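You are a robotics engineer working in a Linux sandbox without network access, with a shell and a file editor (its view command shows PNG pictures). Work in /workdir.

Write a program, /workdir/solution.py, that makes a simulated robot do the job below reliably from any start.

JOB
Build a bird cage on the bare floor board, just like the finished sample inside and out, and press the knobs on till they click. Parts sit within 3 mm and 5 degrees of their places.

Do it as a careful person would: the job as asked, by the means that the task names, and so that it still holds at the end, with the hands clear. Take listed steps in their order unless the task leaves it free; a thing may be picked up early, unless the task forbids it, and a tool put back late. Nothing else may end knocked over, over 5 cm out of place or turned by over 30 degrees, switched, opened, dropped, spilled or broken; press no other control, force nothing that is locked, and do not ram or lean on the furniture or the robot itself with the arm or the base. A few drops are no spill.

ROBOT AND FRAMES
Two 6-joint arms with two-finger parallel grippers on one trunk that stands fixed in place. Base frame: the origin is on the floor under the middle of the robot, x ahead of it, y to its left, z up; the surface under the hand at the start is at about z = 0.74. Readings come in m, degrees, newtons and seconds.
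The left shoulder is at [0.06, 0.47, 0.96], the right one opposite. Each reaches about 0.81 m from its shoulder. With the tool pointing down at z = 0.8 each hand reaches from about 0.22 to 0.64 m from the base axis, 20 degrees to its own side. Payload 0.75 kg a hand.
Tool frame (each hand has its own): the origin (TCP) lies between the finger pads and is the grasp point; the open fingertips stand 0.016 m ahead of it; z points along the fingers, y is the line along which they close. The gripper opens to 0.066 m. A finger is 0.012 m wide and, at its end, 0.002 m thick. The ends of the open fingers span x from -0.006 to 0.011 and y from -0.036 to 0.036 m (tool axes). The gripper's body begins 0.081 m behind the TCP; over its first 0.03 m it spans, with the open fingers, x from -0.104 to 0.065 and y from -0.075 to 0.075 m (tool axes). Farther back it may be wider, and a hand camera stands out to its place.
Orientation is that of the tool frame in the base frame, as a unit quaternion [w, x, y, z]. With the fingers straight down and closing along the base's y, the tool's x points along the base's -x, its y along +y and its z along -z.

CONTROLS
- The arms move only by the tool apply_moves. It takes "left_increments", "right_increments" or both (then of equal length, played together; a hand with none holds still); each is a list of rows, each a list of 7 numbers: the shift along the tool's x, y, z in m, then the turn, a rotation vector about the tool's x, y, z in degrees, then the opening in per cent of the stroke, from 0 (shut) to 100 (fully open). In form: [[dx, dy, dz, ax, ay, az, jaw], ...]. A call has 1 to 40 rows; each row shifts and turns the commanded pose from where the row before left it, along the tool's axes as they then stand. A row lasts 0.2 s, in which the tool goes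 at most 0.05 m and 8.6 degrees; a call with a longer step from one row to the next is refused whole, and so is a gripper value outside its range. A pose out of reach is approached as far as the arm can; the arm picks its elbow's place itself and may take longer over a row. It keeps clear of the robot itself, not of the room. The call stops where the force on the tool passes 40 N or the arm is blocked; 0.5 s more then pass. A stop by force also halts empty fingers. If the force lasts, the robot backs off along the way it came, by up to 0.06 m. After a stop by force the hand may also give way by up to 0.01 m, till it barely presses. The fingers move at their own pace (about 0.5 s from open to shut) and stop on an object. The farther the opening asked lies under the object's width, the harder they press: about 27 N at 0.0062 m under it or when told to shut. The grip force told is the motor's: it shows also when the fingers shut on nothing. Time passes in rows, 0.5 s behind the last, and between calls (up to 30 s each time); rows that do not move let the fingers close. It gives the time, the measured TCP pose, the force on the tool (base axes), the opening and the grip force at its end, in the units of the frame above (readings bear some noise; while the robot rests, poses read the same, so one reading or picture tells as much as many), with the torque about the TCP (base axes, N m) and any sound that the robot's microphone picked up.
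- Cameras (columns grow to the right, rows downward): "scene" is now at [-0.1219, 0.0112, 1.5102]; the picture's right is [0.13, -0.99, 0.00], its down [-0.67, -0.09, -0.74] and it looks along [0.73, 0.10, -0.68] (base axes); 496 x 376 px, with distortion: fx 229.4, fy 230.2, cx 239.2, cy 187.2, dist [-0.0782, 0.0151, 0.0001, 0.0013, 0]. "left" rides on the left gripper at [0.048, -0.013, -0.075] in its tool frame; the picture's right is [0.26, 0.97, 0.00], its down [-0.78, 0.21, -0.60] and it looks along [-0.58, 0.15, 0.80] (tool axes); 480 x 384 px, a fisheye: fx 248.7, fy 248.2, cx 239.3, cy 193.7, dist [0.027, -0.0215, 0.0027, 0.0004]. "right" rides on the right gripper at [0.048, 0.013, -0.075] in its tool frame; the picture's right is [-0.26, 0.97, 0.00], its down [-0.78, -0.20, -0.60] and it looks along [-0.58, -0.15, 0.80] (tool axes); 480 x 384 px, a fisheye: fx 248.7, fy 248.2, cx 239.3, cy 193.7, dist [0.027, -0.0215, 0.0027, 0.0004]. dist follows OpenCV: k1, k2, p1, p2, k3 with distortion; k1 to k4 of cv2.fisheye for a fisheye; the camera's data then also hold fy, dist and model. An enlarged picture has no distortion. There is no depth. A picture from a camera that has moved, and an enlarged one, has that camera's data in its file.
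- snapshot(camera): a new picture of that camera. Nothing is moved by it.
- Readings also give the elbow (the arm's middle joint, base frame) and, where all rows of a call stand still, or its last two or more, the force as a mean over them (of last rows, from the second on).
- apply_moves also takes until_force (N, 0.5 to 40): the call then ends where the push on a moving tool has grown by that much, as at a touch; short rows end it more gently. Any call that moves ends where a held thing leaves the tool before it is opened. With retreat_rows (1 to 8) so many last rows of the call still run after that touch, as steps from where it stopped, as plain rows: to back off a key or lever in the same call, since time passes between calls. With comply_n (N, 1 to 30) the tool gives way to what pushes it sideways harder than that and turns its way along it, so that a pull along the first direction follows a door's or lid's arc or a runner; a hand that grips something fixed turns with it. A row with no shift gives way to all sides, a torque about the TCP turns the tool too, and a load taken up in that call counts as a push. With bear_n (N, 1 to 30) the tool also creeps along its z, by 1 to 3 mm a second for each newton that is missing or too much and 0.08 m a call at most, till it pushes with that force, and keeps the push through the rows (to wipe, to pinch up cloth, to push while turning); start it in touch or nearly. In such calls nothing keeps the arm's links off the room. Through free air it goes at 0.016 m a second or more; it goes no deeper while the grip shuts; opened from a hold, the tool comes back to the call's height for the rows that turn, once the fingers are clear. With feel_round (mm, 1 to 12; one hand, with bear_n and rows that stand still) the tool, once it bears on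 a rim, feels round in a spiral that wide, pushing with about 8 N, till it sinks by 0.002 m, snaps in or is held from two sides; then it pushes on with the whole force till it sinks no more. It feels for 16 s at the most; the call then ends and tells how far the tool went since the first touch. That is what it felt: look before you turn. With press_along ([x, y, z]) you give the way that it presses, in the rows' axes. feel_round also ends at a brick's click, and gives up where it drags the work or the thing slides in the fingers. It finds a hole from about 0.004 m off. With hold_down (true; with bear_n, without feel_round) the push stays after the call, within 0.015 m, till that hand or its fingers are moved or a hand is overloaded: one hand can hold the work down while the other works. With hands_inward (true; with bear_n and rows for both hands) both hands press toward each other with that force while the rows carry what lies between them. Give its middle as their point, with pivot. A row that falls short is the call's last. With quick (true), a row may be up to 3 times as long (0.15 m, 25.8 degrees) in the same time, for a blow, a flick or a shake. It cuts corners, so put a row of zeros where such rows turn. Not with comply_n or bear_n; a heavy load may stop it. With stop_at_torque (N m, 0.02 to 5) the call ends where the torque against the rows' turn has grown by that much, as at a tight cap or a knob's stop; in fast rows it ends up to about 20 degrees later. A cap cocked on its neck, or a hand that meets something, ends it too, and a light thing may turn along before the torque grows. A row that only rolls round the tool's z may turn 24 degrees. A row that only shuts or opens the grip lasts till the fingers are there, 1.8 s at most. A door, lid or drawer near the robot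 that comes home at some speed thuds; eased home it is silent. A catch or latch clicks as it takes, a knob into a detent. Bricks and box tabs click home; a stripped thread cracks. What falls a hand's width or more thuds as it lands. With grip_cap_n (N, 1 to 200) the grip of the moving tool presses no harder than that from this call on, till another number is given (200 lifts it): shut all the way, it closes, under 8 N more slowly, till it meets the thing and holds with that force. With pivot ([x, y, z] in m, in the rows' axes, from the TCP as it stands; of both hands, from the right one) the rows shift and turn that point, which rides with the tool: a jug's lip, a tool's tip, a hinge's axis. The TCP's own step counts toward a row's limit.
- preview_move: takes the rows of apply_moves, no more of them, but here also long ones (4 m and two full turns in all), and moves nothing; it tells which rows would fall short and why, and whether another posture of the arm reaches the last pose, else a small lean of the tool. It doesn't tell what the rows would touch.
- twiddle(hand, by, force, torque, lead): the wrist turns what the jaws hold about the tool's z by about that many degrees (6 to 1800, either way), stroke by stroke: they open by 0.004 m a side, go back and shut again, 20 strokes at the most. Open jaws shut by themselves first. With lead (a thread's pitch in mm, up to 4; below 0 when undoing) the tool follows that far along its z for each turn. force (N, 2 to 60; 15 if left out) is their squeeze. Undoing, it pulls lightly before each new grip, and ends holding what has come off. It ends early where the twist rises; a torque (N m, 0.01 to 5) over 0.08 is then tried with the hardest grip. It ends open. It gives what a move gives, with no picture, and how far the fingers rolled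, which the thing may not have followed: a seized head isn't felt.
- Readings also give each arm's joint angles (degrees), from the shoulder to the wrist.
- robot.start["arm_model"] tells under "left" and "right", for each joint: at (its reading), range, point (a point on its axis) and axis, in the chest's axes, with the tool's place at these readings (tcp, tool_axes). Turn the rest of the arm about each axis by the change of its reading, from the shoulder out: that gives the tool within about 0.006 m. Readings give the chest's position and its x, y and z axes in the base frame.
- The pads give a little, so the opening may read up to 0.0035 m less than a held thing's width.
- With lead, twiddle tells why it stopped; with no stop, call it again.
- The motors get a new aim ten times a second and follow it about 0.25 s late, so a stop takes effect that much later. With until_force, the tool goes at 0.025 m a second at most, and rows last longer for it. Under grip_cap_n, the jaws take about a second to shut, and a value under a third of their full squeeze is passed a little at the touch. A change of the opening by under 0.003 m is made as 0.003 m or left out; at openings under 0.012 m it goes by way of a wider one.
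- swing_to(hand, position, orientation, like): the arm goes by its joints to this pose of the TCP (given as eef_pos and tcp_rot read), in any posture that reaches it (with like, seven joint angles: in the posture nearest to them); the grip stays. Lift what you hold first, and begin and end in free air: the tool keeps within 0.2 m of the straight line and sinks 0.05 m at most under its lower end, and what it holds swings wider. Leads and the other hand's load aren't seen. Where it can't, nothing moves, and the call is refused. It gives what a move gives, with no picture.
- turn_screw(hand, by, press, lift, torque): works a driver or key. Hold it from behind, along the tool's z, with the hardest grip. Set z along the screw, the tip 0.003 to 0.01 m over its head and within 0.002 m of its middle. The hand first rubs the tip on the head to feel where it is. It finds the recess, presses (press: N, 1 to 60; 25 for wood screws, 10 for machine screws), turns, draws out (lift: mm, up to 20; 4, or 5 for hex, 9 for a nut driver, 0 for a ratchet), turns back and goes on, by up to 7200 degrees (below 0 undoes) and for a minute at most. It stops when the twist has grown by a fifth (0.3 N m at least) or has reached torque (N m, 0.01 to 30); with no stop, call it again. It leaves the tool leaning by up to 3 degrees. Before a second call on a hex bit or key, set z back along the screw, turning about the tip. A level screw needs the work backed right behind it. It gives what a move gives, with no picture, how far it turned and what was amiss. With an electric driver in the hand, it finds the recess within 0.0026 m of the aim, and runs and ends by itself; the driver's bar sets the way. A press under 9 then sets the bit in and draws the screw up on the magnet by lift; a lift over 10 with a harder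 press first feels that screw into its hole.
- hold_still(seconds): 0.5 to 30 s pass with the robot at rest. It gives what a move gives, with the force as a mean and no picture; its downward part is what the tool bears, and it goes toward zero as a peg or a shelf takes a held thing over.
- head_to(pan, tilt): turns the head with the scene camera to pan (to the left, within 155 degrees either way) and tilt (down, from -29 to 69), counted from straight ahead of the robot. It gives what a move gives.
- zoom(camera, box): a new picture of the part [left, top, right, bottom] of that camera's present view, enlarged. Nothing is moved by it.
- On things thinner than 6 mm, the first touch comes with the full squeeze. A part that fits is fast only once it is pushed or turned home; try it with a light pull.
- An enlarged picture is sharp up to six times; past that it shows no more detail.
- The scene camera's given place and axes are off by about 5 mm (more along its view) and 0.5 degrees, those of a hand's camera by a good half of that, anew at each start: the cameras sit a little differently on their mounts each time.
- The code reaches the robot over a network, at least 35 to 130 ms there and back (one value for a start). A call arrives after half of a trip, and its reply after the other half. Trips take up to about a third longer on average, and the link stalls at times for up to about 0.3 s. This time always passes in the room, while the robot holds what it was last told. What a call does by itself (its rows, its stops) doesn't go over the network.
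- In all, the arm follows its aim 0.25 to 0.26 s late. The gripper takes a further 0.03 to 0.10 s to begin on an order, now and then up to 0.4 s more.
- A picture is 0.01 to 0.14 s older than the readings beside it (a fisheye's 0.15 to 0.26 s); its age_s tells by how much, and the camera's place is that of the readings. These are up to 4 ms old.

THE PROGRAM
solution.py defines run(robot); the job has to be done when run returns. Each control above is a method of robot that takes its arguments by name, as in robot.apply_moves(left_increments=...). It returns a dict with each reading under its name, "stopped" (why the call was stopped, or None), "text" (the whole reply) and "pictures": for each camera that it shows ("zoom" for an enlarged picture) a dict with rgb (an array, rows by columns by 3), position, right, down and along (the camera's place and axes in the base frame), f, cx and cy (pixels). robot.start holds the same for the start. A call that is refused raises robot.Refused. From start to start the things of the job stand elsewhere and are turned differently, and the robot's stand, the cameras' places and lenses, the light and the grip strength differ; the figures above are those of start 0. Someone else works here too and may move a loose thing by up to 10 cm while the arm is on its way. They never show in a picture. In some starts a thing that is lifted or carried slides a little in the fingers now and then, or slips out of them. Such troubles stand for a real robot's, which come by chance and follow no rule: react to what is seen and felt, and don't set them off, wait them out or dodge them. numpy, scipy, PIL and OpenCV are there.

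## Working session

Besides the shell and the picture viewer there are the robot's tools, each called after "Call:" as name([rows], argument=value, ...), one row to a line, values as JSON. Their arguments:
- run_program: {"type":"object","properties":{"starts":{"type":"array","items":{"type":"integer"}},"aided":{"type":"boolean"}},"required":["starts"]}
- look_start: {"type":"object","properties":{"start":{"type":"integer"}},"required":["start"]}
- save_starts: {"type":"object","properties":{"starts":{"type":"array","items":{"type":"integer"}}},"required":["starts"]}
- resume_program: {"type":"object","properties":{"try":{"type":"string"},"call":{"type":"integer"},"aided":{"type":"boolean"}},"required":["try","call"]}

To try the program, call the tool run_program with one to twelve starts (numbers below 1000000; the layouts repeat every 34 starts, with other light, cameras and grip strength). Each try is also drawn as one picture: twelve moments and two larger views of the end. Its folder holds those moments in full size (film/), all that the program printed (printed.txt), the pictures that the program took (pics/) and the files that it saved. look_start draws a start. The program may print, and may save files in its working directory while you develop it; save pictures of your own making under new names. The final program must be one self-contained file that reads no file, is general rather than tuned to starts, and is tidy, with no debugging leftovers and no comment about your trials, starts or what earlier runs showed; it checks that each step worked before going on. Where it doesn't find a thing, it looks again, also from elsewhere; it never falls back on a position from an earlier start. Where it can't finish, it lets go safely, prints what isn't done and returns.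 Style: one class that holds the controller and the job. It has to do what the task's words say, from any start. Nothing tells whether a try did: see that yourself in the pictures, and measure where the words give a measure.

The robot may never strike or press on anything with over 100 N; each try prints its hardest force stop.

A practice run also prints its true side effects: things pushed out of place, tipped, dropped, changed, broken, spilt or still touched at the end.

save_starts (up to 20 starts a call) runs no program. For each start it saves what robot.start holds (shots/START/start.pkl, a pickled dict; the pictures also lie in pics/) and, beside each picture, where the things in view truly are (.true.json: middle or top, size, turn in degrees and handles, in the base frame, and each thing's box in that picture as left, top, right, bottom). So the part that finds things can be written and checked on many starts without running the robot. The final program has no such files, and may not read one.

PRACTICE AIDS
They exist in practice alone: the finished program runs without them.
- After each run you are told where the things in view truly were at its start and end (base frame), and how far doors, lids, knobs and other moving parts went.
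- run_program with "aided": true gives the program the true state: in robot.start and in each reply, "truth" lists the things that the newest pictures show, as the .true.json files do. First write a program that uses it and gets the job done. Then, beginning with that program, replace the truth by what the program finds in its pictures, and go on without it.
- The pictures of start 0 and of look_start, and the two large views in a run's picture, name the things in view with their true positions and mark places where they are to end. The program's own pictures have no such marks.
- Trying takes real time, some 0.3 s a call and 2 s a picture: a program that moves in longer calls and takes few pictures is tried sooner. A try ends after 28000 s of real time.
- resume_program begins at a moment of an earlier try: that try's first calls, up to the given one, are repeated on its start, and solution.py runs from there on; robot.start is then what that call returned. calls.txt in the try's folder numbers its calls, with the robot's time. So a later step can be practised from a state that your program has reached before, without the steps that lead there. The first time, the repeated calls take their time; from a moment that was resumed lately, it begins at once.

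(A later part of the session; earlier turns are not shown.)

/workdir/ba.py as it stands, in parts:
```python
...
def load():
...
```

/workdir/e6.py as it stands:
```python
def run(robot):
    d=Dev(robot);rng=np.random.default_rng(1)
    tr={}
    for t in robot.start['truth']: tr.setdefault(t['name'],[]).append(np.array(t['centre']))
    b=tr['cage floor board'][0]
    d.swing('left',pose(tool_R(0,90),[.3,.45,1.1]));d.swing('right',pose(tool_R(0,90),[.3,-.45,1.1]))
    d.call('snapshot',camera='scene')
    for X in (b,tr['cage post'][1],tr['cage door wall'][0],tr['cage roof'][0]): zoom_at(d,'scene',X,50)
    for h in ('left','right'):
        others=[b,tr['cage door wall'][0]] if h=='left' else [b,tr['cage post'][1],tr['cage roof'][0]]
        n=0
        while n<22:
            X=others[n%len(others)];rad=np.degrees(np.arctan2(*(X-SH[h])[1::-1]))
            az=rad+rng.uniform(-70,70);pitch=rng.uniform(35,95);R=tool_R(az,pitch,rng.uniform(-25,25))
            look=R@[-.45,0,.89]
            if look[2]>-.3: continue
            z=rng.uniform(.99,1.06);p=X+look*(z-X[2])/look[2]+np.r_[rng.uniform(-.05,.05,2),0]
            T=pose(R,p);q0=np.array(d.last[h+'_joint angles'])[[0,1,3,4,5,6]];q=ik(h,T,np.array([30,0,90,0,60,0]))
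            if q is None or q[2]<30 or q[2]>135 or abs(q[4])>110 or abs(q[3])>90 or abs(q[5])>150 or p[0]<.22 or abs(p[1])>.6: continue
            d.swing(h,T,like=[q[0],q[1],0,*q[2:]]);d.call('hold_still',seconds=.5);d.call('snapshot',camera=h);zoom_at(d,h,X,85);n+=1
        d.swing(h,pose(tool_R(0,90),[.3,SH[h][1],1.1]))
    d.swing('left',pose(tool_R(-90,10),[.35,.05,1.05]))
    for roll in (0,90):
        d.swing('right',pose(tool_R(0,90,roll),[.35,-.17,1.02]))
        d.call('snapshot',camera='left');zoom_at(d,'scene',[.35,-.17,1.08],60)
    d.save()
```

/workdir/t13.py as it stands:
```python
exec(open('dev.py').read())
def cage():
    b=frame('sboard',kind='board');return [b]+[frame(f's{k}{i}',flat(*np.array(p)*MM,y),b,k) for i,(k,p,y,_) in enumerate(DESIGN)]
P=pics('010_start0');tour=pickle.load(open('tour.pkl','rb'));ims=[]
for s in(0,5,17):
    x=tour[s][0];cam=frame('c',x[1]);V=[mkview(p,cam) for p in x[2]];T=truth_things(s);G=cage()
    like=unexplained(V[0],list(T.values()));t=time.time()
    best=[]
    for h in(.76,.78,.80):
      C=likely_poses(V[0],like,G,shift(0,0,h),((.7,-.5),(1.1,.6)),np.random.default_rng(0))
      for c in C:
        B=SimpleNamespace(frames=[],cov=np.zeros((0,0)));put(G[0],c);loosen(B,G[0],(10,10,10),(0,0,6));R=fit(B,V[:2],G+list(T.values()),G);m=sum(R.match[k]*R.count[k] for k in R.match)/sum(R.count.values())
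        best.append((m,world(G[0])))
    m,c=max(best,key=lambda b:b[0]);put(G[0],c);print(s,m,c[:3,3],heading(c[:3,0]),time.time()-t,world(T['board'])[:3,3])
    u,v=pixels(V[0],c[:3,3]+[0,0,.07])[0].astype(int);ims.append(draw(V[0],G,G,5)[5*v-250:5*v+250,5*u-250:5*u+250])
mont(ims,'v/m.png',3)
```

View /workdir/v/m.png

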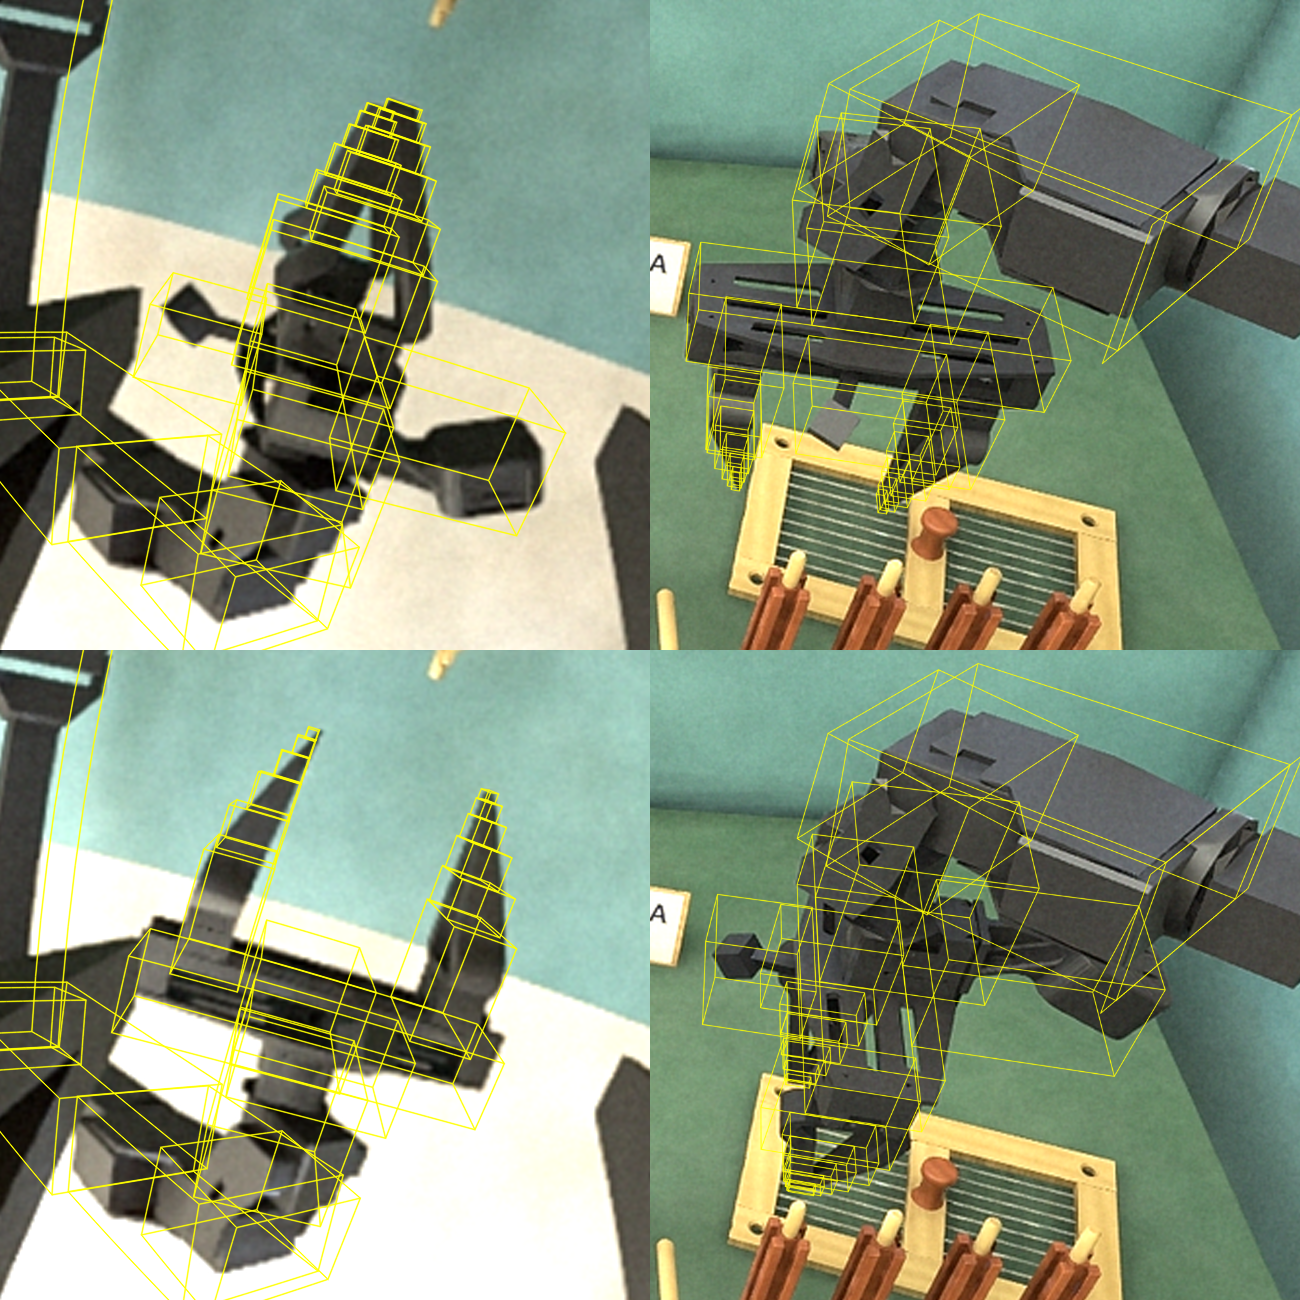

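```bash
cd /workdir; sed -i 's/put(G\[0\],c);loosen/G[0].slot=None;put(G[0],c);loosen/' t13.py; python3 t13.py && echo ok
```

```text
0 0.7221303109490845 [0.81 0.15 0.76] -102.03354145172615 2.7398953437805176 [0.51 0.13 0.76]
5 0.7599878990664256 [ 0.81 -0.05  0.76] -101.88319260559895 2.3907248973846436 [ 0.49 -0.08  0.76]
17 0.7135298820117708 [0.86 0.1  0.76] -102.09150103834561 2.406399965286255 [0.54 0.07 0.76]
ok
```

View /workdir/v/m.png

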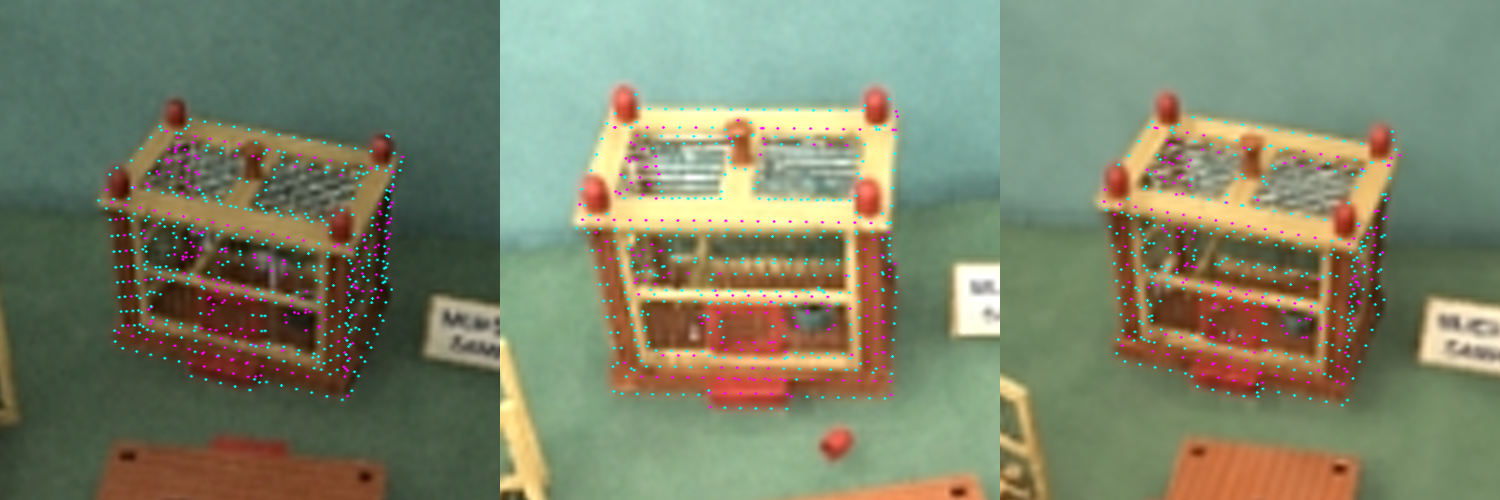

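```bash
cd /workdir; python3 - <<'E'
import pickle
log=pickle.load(open('runs/010_start0/log.pkl','rb'))
for name,k,r,P,last,t in log[:12]: print(name,round(t,2),[a for a in r][:4],(r.get('text') or '')[:200].replace('\n','|') if name in('snapshot','zoom') else '', k if name=='zoom' else '')
import numpy as np
z=[x for x in log if x[0]=='zoom']
for x in (z[0],z[5]): print({a:b for a,b in x[3]['zoom'].items() if a!='rgb'},x[3]['zoom']['rgb'].shape,x[1])
print(log[0][2]['text'][:1500])
E
grep -h -i "stopped" runs/00[6-9]*/printed.txt | sort | uniq -c | head
```

```text
swing_to 1.88 ['stopped', 'text', 'time_s', 'left_eef_pos']  
swing_to 2.24 ['stopped', 'text', 'time_s', 'left_eef_pos']  
snapshot 0.71 ['stopped', 'text', 'taken', 'truth'] taken 
zoom 0.63 ['stopped', 'text', '3.72 times; it has an f, cx and cy of its own', 'truth'] 3.72 times; it has an f, cx and cy of its own {'camera': 'scene', 'box': [182, 164, 282, 264]}
zoom 0.57 ['stopped', 'text', '3.60 times; it has an f, cx and cy of its own', 'truth'] 3.60 times; it has an f, cx and cy of its own {'camera': 'scene', 'box': [275, 194, 375, 294]}
zoom 0.51 ['stopped', 'text', '3.66 times; it has an f, cx and cy of its own', 'truth'] 3.66 times; it has an f, cx and cy of its own {'camera': 'scene', 'box': [114, 135, 214, 235]}
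zoom 0.53 ['stopped', 'text', '3.62 times; it has an f, cx and cy of its own', 'truth'] 3.62 times; it has an f, cx and cy of its own {'camera': 'scene', 'box': [289, 173, 389, 273]}
swing_to 2.01 ['stopped', 'text', 'time_s', 'left_eef_pos']  
hold_still 0.81 ['stopped', 'text', 'time_s', 'left_eef_pos']  
snapshot 0.95 ['stopped', 'text', 'taken', 'truth'] taken 
zoom 0.8 ['stopped', 'text', '2.52 times; it has an f, cx and cy of its own', 'truth'] 2.52 times; it has an f, cx and cy of its own {'camera': 'left', 'box': [133, 84, 303, 254]}
swing_to 1.56 ['stopped', 'text', 'time_s', 'left_eef_pos']  
{'position': array([-0.1219,  0.0112,  1.5102]), 'right': array([ 0.13  , -0.9915,  0.    ]), 'down': array([-0.67  , -0.0878, -0.7372]), 'along': array([ 0.7309,  0.0958, -0.6757]), 'f': 853.6, 'cx': 275.6, 'cy': 86.4, 'age_s': 0.031} (375, 496, 3) {'camera': 'scene', 'box': [182, 164, 282, 264]}
{'position': array([0.3648, 0.2097, 1.0205]), 'right': array([-0.8029,  0.5903, -0.0829]), 'down': array([0.1754, 0.3669, 0.9136]), 'along': array([ 0.5697,  0.719 , -0.3981]), 'f': 619.1, 'cx': 286.7, 'cy': 349.9, 'age_s': 0.168} (480, 480, 3) {'camera': 'left', 'box': [139, 72, 309, 242]}
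time_s: 1.5
left_eef_pos: [0.3029, 0.449, 1.0967]
left_tcp_rot: [-0.006, -0.001, 1.0, 0.0]
left_force: [7.7, -0.8, 4.2]
left_torque: [-0.06, -0.25, 0.01]
left_gripper_width: 0.0659
left_grasp_force: 0.1
left_joint angles: [4.9, -20.9, 0.0, 104.3, 0.1, 97.4, 4.9]
left_elbow: [0.0091, 0.4739, 1.2611]
right_eef_pos: [0.3262, -0.1337, 1.036]
right_tcp_rot: [-0.005, -0.002, 1.0, -0.005]
right_force: [1.2, 1.5, 0.9]
right_torque: [-0.22, 0.18, -0.02]
right_gripper_width: 0.0659
right_grasp_force: 0.1
right_joint angles: [51.6, 14.3, 0.0, 75.7, 0.1, 90.9, 51.4]
right_elbow: [0.1421, -0.367, 1.2359]
chest position: [-0.0002, 0.0, 0.9599]
chest axes: [[1.0, 0.0001, 0.0], [-0.0001, 1.0, 0.0], [0.0, 0.0, 1.0]]
head pan, tilt: [7.5, 42.5]
```

```bash
cd /workdir && wc -l src/*.py && cat src/a_geom.py src/b_shapes.py
```

```text
  110 src/a_geom.py
  182 src/b_shapes.py
  332 src/c_vision.py
   87 src/d_arm.py
  102 src/kin.py
  813 total
"""Builds the bird cage with both arms.

Every part, joint and camera is a frame with an uncertain pose. The parts' edges are fitted to the pictures, which
finds the parts and calibrates arms and cameras in one filter. Grips and paths are planned against those frames.
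"""
import itertools
from types import SimpleNamespace

import cv2
import numpy as np
from scipy import ndimage
from scipy.sparse.csgraph import dijkstra
from scipy.spatial import ConvexHull
from scipy.spatial.transform import Rotation

MM = 1e-3
DEG = np.pi / 180
UP = np.array([0.0, 0.0, 1.0])


# ---------------------------------------------------------------- geometry

def rot(vector):
    return cv2.Rodrigues(np.asarray(vector, float))[0]


def rotvec(matrix):
    return Rotation.from_matrix(matrix[..., :3, :3]).as_rotvec()


def pose(place=(0, 0, 0), turn=None):
    T = np.eye(4)
    T[:3, 3] = place
    if turn is not None:
        T[:3, :3] = turn[:3, :3]
    return T


def shift(x=0.0, y=0.0, z=0.0):
    return pose((x, y, z))


def about(axis, degrees):
    """The turn about axis 0, 1 or 2 as a pose; for an array of angles, an array of poses."""
    angle = np.asarray(degrees) * DEG
    T = np.tile(np.eye(4), angle.shape + (1, 1))
    i, j = (axis + 1) % 3, (axis + 2) % 3
    T[..., i, i] = T[..., j, j] = np.cos(angle)
    T[..., j, i] = np.sin(angle)
    T[..., i, j] = -np.sin(angle)
    return T


def flat(x, y, z, yaw):
    return shift(x, y, z) @ about(2, yaw)


def inv(T):
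    return np.linalg.inv(T)


def apply(T, points):
    return np.asarray(points, float) @ T[:3, :3].T + T[:3, 3]


def nudged(T, twist):
    """T shifted, and turned about its own origin, along the axes it is given in."""
    return pose(T[:3, 3] + twist[:3], rot(twist[3:]) @ T[:3, :3])


def difference(A, B):
    """The twist that takes B to A."""
    return np.r_[A[:3, 3] - B[:3, 3], rotvec(A[:3, :3] @ B[:3, :3].T)]


def between(A, B, part):
    return nudged(A, part * difference(B, A))


def heading(vector):
    return np.arctan2(vector[1], vector[0]) / DEG


def wrap(angle, period=360.0):
    return (angle + period / 2) % period - period / 2


def length(vectors):
    return np.linalg.norm(vectors, axis=-1)


def unit(vectors):
    return vectors / (length(vectors)[..., None] + 1e-12)


def box_gaps(A, a, B, b):
    """How far boxes, given by poses and half sizes, lie apart, pair by pair; negative where they overlap."""
    R = A[:, :3, :3].transpose(0, 2, 1) @ B[:, :3, :3]
    t = np.einsum("nji,nj->ni", A[:, :3, :3], B[:, :3, 3] - A[:, :3, 3])
    size = np.abs(R)
    first = np.abs(t) - a - np.einsum("nij,nj->ni", size, b)
    second = np.abs(np.einsum("ni,nij->nj", t, R)) - b - np.einsum("ni,nij->nj", a, size)
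    one, two = [1, 2, 0], [2, 0, 1]
    crossed = (np.abs(t[:, two, None] * R[:, one] - t[:, one, None] * R[:, two])
               - a[:, one, None] * size[:, two] - a[:, two, None] * size[:, one]
               - b[:, None, one] * size[:, :, two] - b[:, None, two] * size[:, :, one])
    crossed = np.where(size < 0.9999, crossed / np.sqrt(np.maximum(1 - R * R, 1e-6)), -1.0)
    return np.max([first.max(1), second.max(1), crossed.max((1, 2))], axis=0)


# ---------------------------------------------------------------- shapes of the kit and the robot (mm)

ANY, GREEN, BROWN, PALE, RED, TEAL, DARK, ROUGH = range(8)
TABLE_Z = 0.74
SOCKETS = [(108, 68), (-108, 68), (-108, -68), (108, -68)]
PERCH_SOCKET, RECESS = (-45, 0), (52, 0)
TENON, POST_HEIGHT, PEG_TOP, WALL_HEIGHT, ROOF_THICKNESS = 13, 150, 174, 149, 8
KNOB_RADIUS, KNOB_LENGTH, CUP_HEIGHT, RECESS_DEPTH = 10.5, 27, 32, 12


def piece(points, stuff, tone=1.0, cut=False):
    """A convex piece of a thing; with cut, a hollow in it."""
    points = np.asarray(points, float) * MM
    hull = ConvexHull(points)
    normals = hull.equations[:, :3]
    edges = [np.r_[points[np.delete(hull.simplices[i], k)].ravel(), normals[i], normals[j]]
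             for i, others in enumerate(hull.neighbors) for k, j in enumerate(others)
             if j > i and normals[i] @ normals[j] < 0.9999]
    low, high = points.min(0), points.max(0)
    return SimpleNamespace(points=points, planes=np.unique(hull.equations.round(7), axis=0),
                           edges=np.reshape(edges, (-1, 4, 3)), area=hull.area, stuff=stuff, tone=tone, cut=cut,
                           middle=(low + high) / 2, half=(high - low) / 2)


def block(xs, ys, zs, stuff=ROUGH, **more):
    xs, ys = [(-s, s) if np.isscalar(s) else s for s in (xs, ys)]
    return piece(list(itertools.product(xs, ys, zs)), stuff, **more)


def turned(profile, stuff, at=(0, 0), sides=24, axes=np.eye(4), **more):
    """A round piece from its (radius, height) profile."""
    angles = (np.arange(sides) + 0.5) * 2 * np.pi / sides
    return piece(apply(axes, [(at[0] + r * np.cos(a), at[1] + r * np.sin(a), z) for r, z in profile for a in angles]),
                 stuff, **more)


def shape(pieces, hull=None):
    """The pieces that show in pictures, and the boxes that must not be run into."""
    hull = [part for part in hull or pieces if not part.cut]
    return SimpleNamespace(pieces=pieces, middles=np.array([pose(part.middle) for part in hull]),
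                           halves=np.array([part.half for part in hull]))


def wall_shape(half, door=False):
    inner = half - 12
    pieces = [block(xs, 3, (0, WALL_HEIGHT), PALE) for xs in ((-half, -inner), (inner, half))]
    pieces += [block(inner, 3, zs, PALE) for zs in ((0, 13), (71, 78), (136, WALL_HEIGHT))]
    hull = [block(half, 3, (0, WALL_HEIGHT))]
    if door:
        pieces += [block(xs, 5, (13, 71), RED) for xs in ((-32, -23), (23, 32))]
        pieces += [block(23, 5, zs, RED) for zs in ((13, 22), (62, 71))]
        hull += [block(32, 5, (13, 71))]
    return shape(pieces, hull)


def finger_shape(side):
    """A finger whose inner face lies in y = 0."""
    tip = piece([(x, side * y, z) for x, y, z in
                 [(-1.8, 0, 16.1), (7.8, 0, 16.1), (-1.8, 2.5, 16.1), (7.8, 3.2, 16.1), (-12.6, 0, -36),
                  (-20.7, 5.25, -36), (18.4, 0, -36), (18.4, 24.9, -36), (-12, 22, -36)]], DARK)
    root = block((-23, 32), (0, side * 25), (-73, -35))
    slices = [block((-1.8 - 0.33 * (16 - back), 7.8 + 0.22 * (16 - back)), (0, side * (2.5 + 0.38 * (16 - back))),
                    (back, front)) for front, back in ((16, 12), (12, 5), (5, -5), (-5, -19), (-19, -35))]
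    return shape([tip, root], slices + [root])


def all_shapes():
    board = [block(125, 85, (-20, 0), BROWN), block(35, (-103, -85), (-18.5, -1.5), RED)]
    board += [block((x - 6.2, x + 6.2), (y - 6.2, y + 6.2), (-14, 0.01), BROWN, tone=0.3, cut=True)
              for x, y in SOCKETS + [PERCH_SOCKET]]
    board += [turned([(20.3, 0.01), (20.3, -RECESS_DEPTH)], BROWN, RECESS, tone=0.5, cut=True)]
    strips = ((-10, -3.6), (3.6, 10))
    post = [block(5.6, 5.6, (-TENON, POST_HEIGHT), BROWN, tone=0.7),
            turned([(4, POST_HEIGHT), (4, PEG_TOP - 2), (2.6, PEG_TOP)], PALE)]
    post_hull = post + [block(10, 10, (0, POST_HEIGHT))]
    post += [block(xs, ys, (0, POST_HEIGHT), BROWN) for xs in strips for ys in strips]
    perch = [block(5.6, 5.6, (-TENON, 62), PALE), block(9.7, 9.7, (0, 4), PALE),
             turned([(5, -50), (5, 50)], PALE, (0, 65), axes=about(0, 90))]
    cup = [turned([(18.5, 0), (19.1, 5), (19.1, CUP_HEIGHT)], TEAL),
           turned([(16, 3), (16, CUP_HEIGHT + 0.01)], TEAL, tone=0.6, cut=True)]
    knob = [turned([(KNOB_RADIUS, 0), (KNOB_RADIUS, 18.4), (8.9, 22.8), (4.7, 26.4), (1, KNOB_LENGTH)], RED),
            turned([(6.2, -0.01), (4.1, 2.2)], RED, tone=0.8, cut=True),
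            turned([(4.1, 2.19), (4.1, 16)], RED, tone=0.3, cut=True)]
    top = (-ROOF_THICKNESS, 0)
    roof = [block(125, ys, top, PALE) for ys in ((-83, -53), (53, 83))]
    roof += [block(xs, 53, top, PALE) for xs in ((-125, -99), (-13, 13), (99, 125))]
    roof += [turned([(10.5, 0), (5.5, 23)], BROWN), turned([(5.5, 23), (11.8, 27), (11.8, 30.5), (8, 33)], BROWN)]
    roof += [turned([(4.7, 0.01), (4.7, -ROOF_THICKNESS)], ANY, at, tone=0.4, cut=True) for at in SOCKETS]
    rails = ((-53, -37), (37, 53))
    rack_base = [block(53, 125, (-8, 0), PALE, tone=0.8)]
    wall_rack = rack_base + [block(xs, ys, (0, 22), PALE, tone=0.8) for xs in rails for ys in (
        (-125, -108.7), (-101.3, -38.7), (-31.3, 31.3), (38.7, 101.3), (108.7, 125))]
    hand = [block(26, 75, (-108, -73)), block((26, 66), 26, (-101, -78)),
            block((-106, -26), 28, (-136, -81)), block((-42, 24), 28, (-175, -108))]
    return {"board": shape(board), "post": shape(post, post_hull), "perch": shape(perch), "cup": shape(cup),
            "knob": shape(knob), "roof": shape(roof, [block(125, 83, top), block(12, 12, (0, 33))]),
            "short wall": wall_shape(62), "long wall": wall_shape(102), "door wall": wall_shape(102, True),
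            "post rack": shape([block(126, 30, (-20, 0), PALE, tone=0.9)]),
            "wall rack": shape(wall_rack, rack_base + [block(xs, 125, (0, 22)) for xs in rails]),
            "platform": shape([block((-300, 200), 650, (0, 835))]),
            "upper arm": shape([block((-30, 30), 52, (-25, 325)), block((30, 90), 45, (275, 325))]),
            "forearm": shape([block(28, 52, (-25, 200))]), "wrist": shape([block(28, 42, (0, 115))]),
            "knuckle": shape([block(30, 36, (-20, 30))]), "hand": shape(hand),
            "finger 1": finger_shape(1), "finger -1": finger_shape(-1)}


SHAPES = all_shapes()
ROOF_TOP = POST_HEIGHT + ROOF_THICKNESS
# The finished cage: each part's place on the board (mm), its turn, and the turn after which it looks the same.
DESIGN = ([("perch", (*PERCH_SOCKET, 0), 0, 180), ("cup", (*RECESS, -RECESS_DEPTH), 0, 30)]
          + [("post", (*at, 0), 0, 90) for at in SOCKETS]
          + [("short wall", (x, 0, 0), 90, 180) for x in (-108, 108)]
          + [("door wall", (0, -68, 0), 0, 180), ("long wall", (0, 68, 0), 0, 180), ("roof", (0, 0, ROOF_TOP), 0, 180)]
          + [("knob", (*at, ROOF_TOP), 0, 15) for at in SOCKETS])


# ---------------------------------------------------------------- frames and the doubt about them

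def frame(name, local=np.eye(4), parent=None, kind=None):
    """A pose that may ride on another one and may have a shape."""
    return SimpleNamespace(name=name, local=local.copy(), parent=parent, kind=kind, shape=SHAPES.get(kind), slot=None)


def world(thing):
    return thing.local if thing.parent is None else world(thing.parent) @ thing.local


def put(thing, T):
    thing.local = T.copy() if thing.parent is None else inv(world(thing.parent)) @ T


def attach(thing, parent):
    T = world(thing)
    thing.parent = parent
    put(thing, T)


def rides_on(thing, other):
    return thing is not None and (thing is other or rides_on(thing.parent, other))


def loosen(belief, thing, place, turn, axes=np.eye(4), afresh=False):
    """Add to the doubt about a frame's pose on its parent, in mm and degrees along the axes; or begin it afresh."""
    if thing.slot is None:
        thing.slot = slice(len(belief.cov), len(belief.cov) + 6)
        belief.frames.append(thing)
        belief.cov = np.pad(belief.cov, (0, 6))
    if afresh:
        belief.cov[thing.slot] = belief.cov[:, thing.slot] = 0
    own = np.kron(np.eye(2), world(thing)[:3, :3].T @ axes[:3, :3])
    root = own * np.r_[np.ones(3) * place * MM, np.ones(3) * turn * DEG]
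    belief.cov[thing.slot, thing.slot] += root @ root.T


def leverage(belief, thing, point=np.zeros(3)):
    """How the belief's entries shift and turn a point that rides on the thing."""
    out = np.zeros((6, len(belief.cov)))
    while thing is not None:
        if thing.slot is not None:
            T = world(thing)
            out[:, thing.slot] = np.kron(np.eye(2), T[:3, :3])
            out[:3, thing.slot][:, 3:] = np.cross(T[:3, :3].T, point - T[:3, 3]).T
        thing = thing.parent
    return out


def doubt(belief, thing, other, point):
    """The deviations of the thing against the other frame at a point, along the base's axes."""
    lever = leverage(belief, thing, point) - leverage(belief, other, point)
    return np.sqrt(np.maximum(np.einsum("ij,jk,ik->i", lever, belief.cov, lever, optimize=True), 0))


def remember(belief):
    return [(thing, thing.local.copy()) for thing in belief.frames], belief.cov.copy()


def recall(belief, memory):
    for thing, local in memory[0]:
        thing.local = local.copy()
    belief.cov = np.pad(memory[1], (0, len(belief.cov) - len(memory[1])))
```

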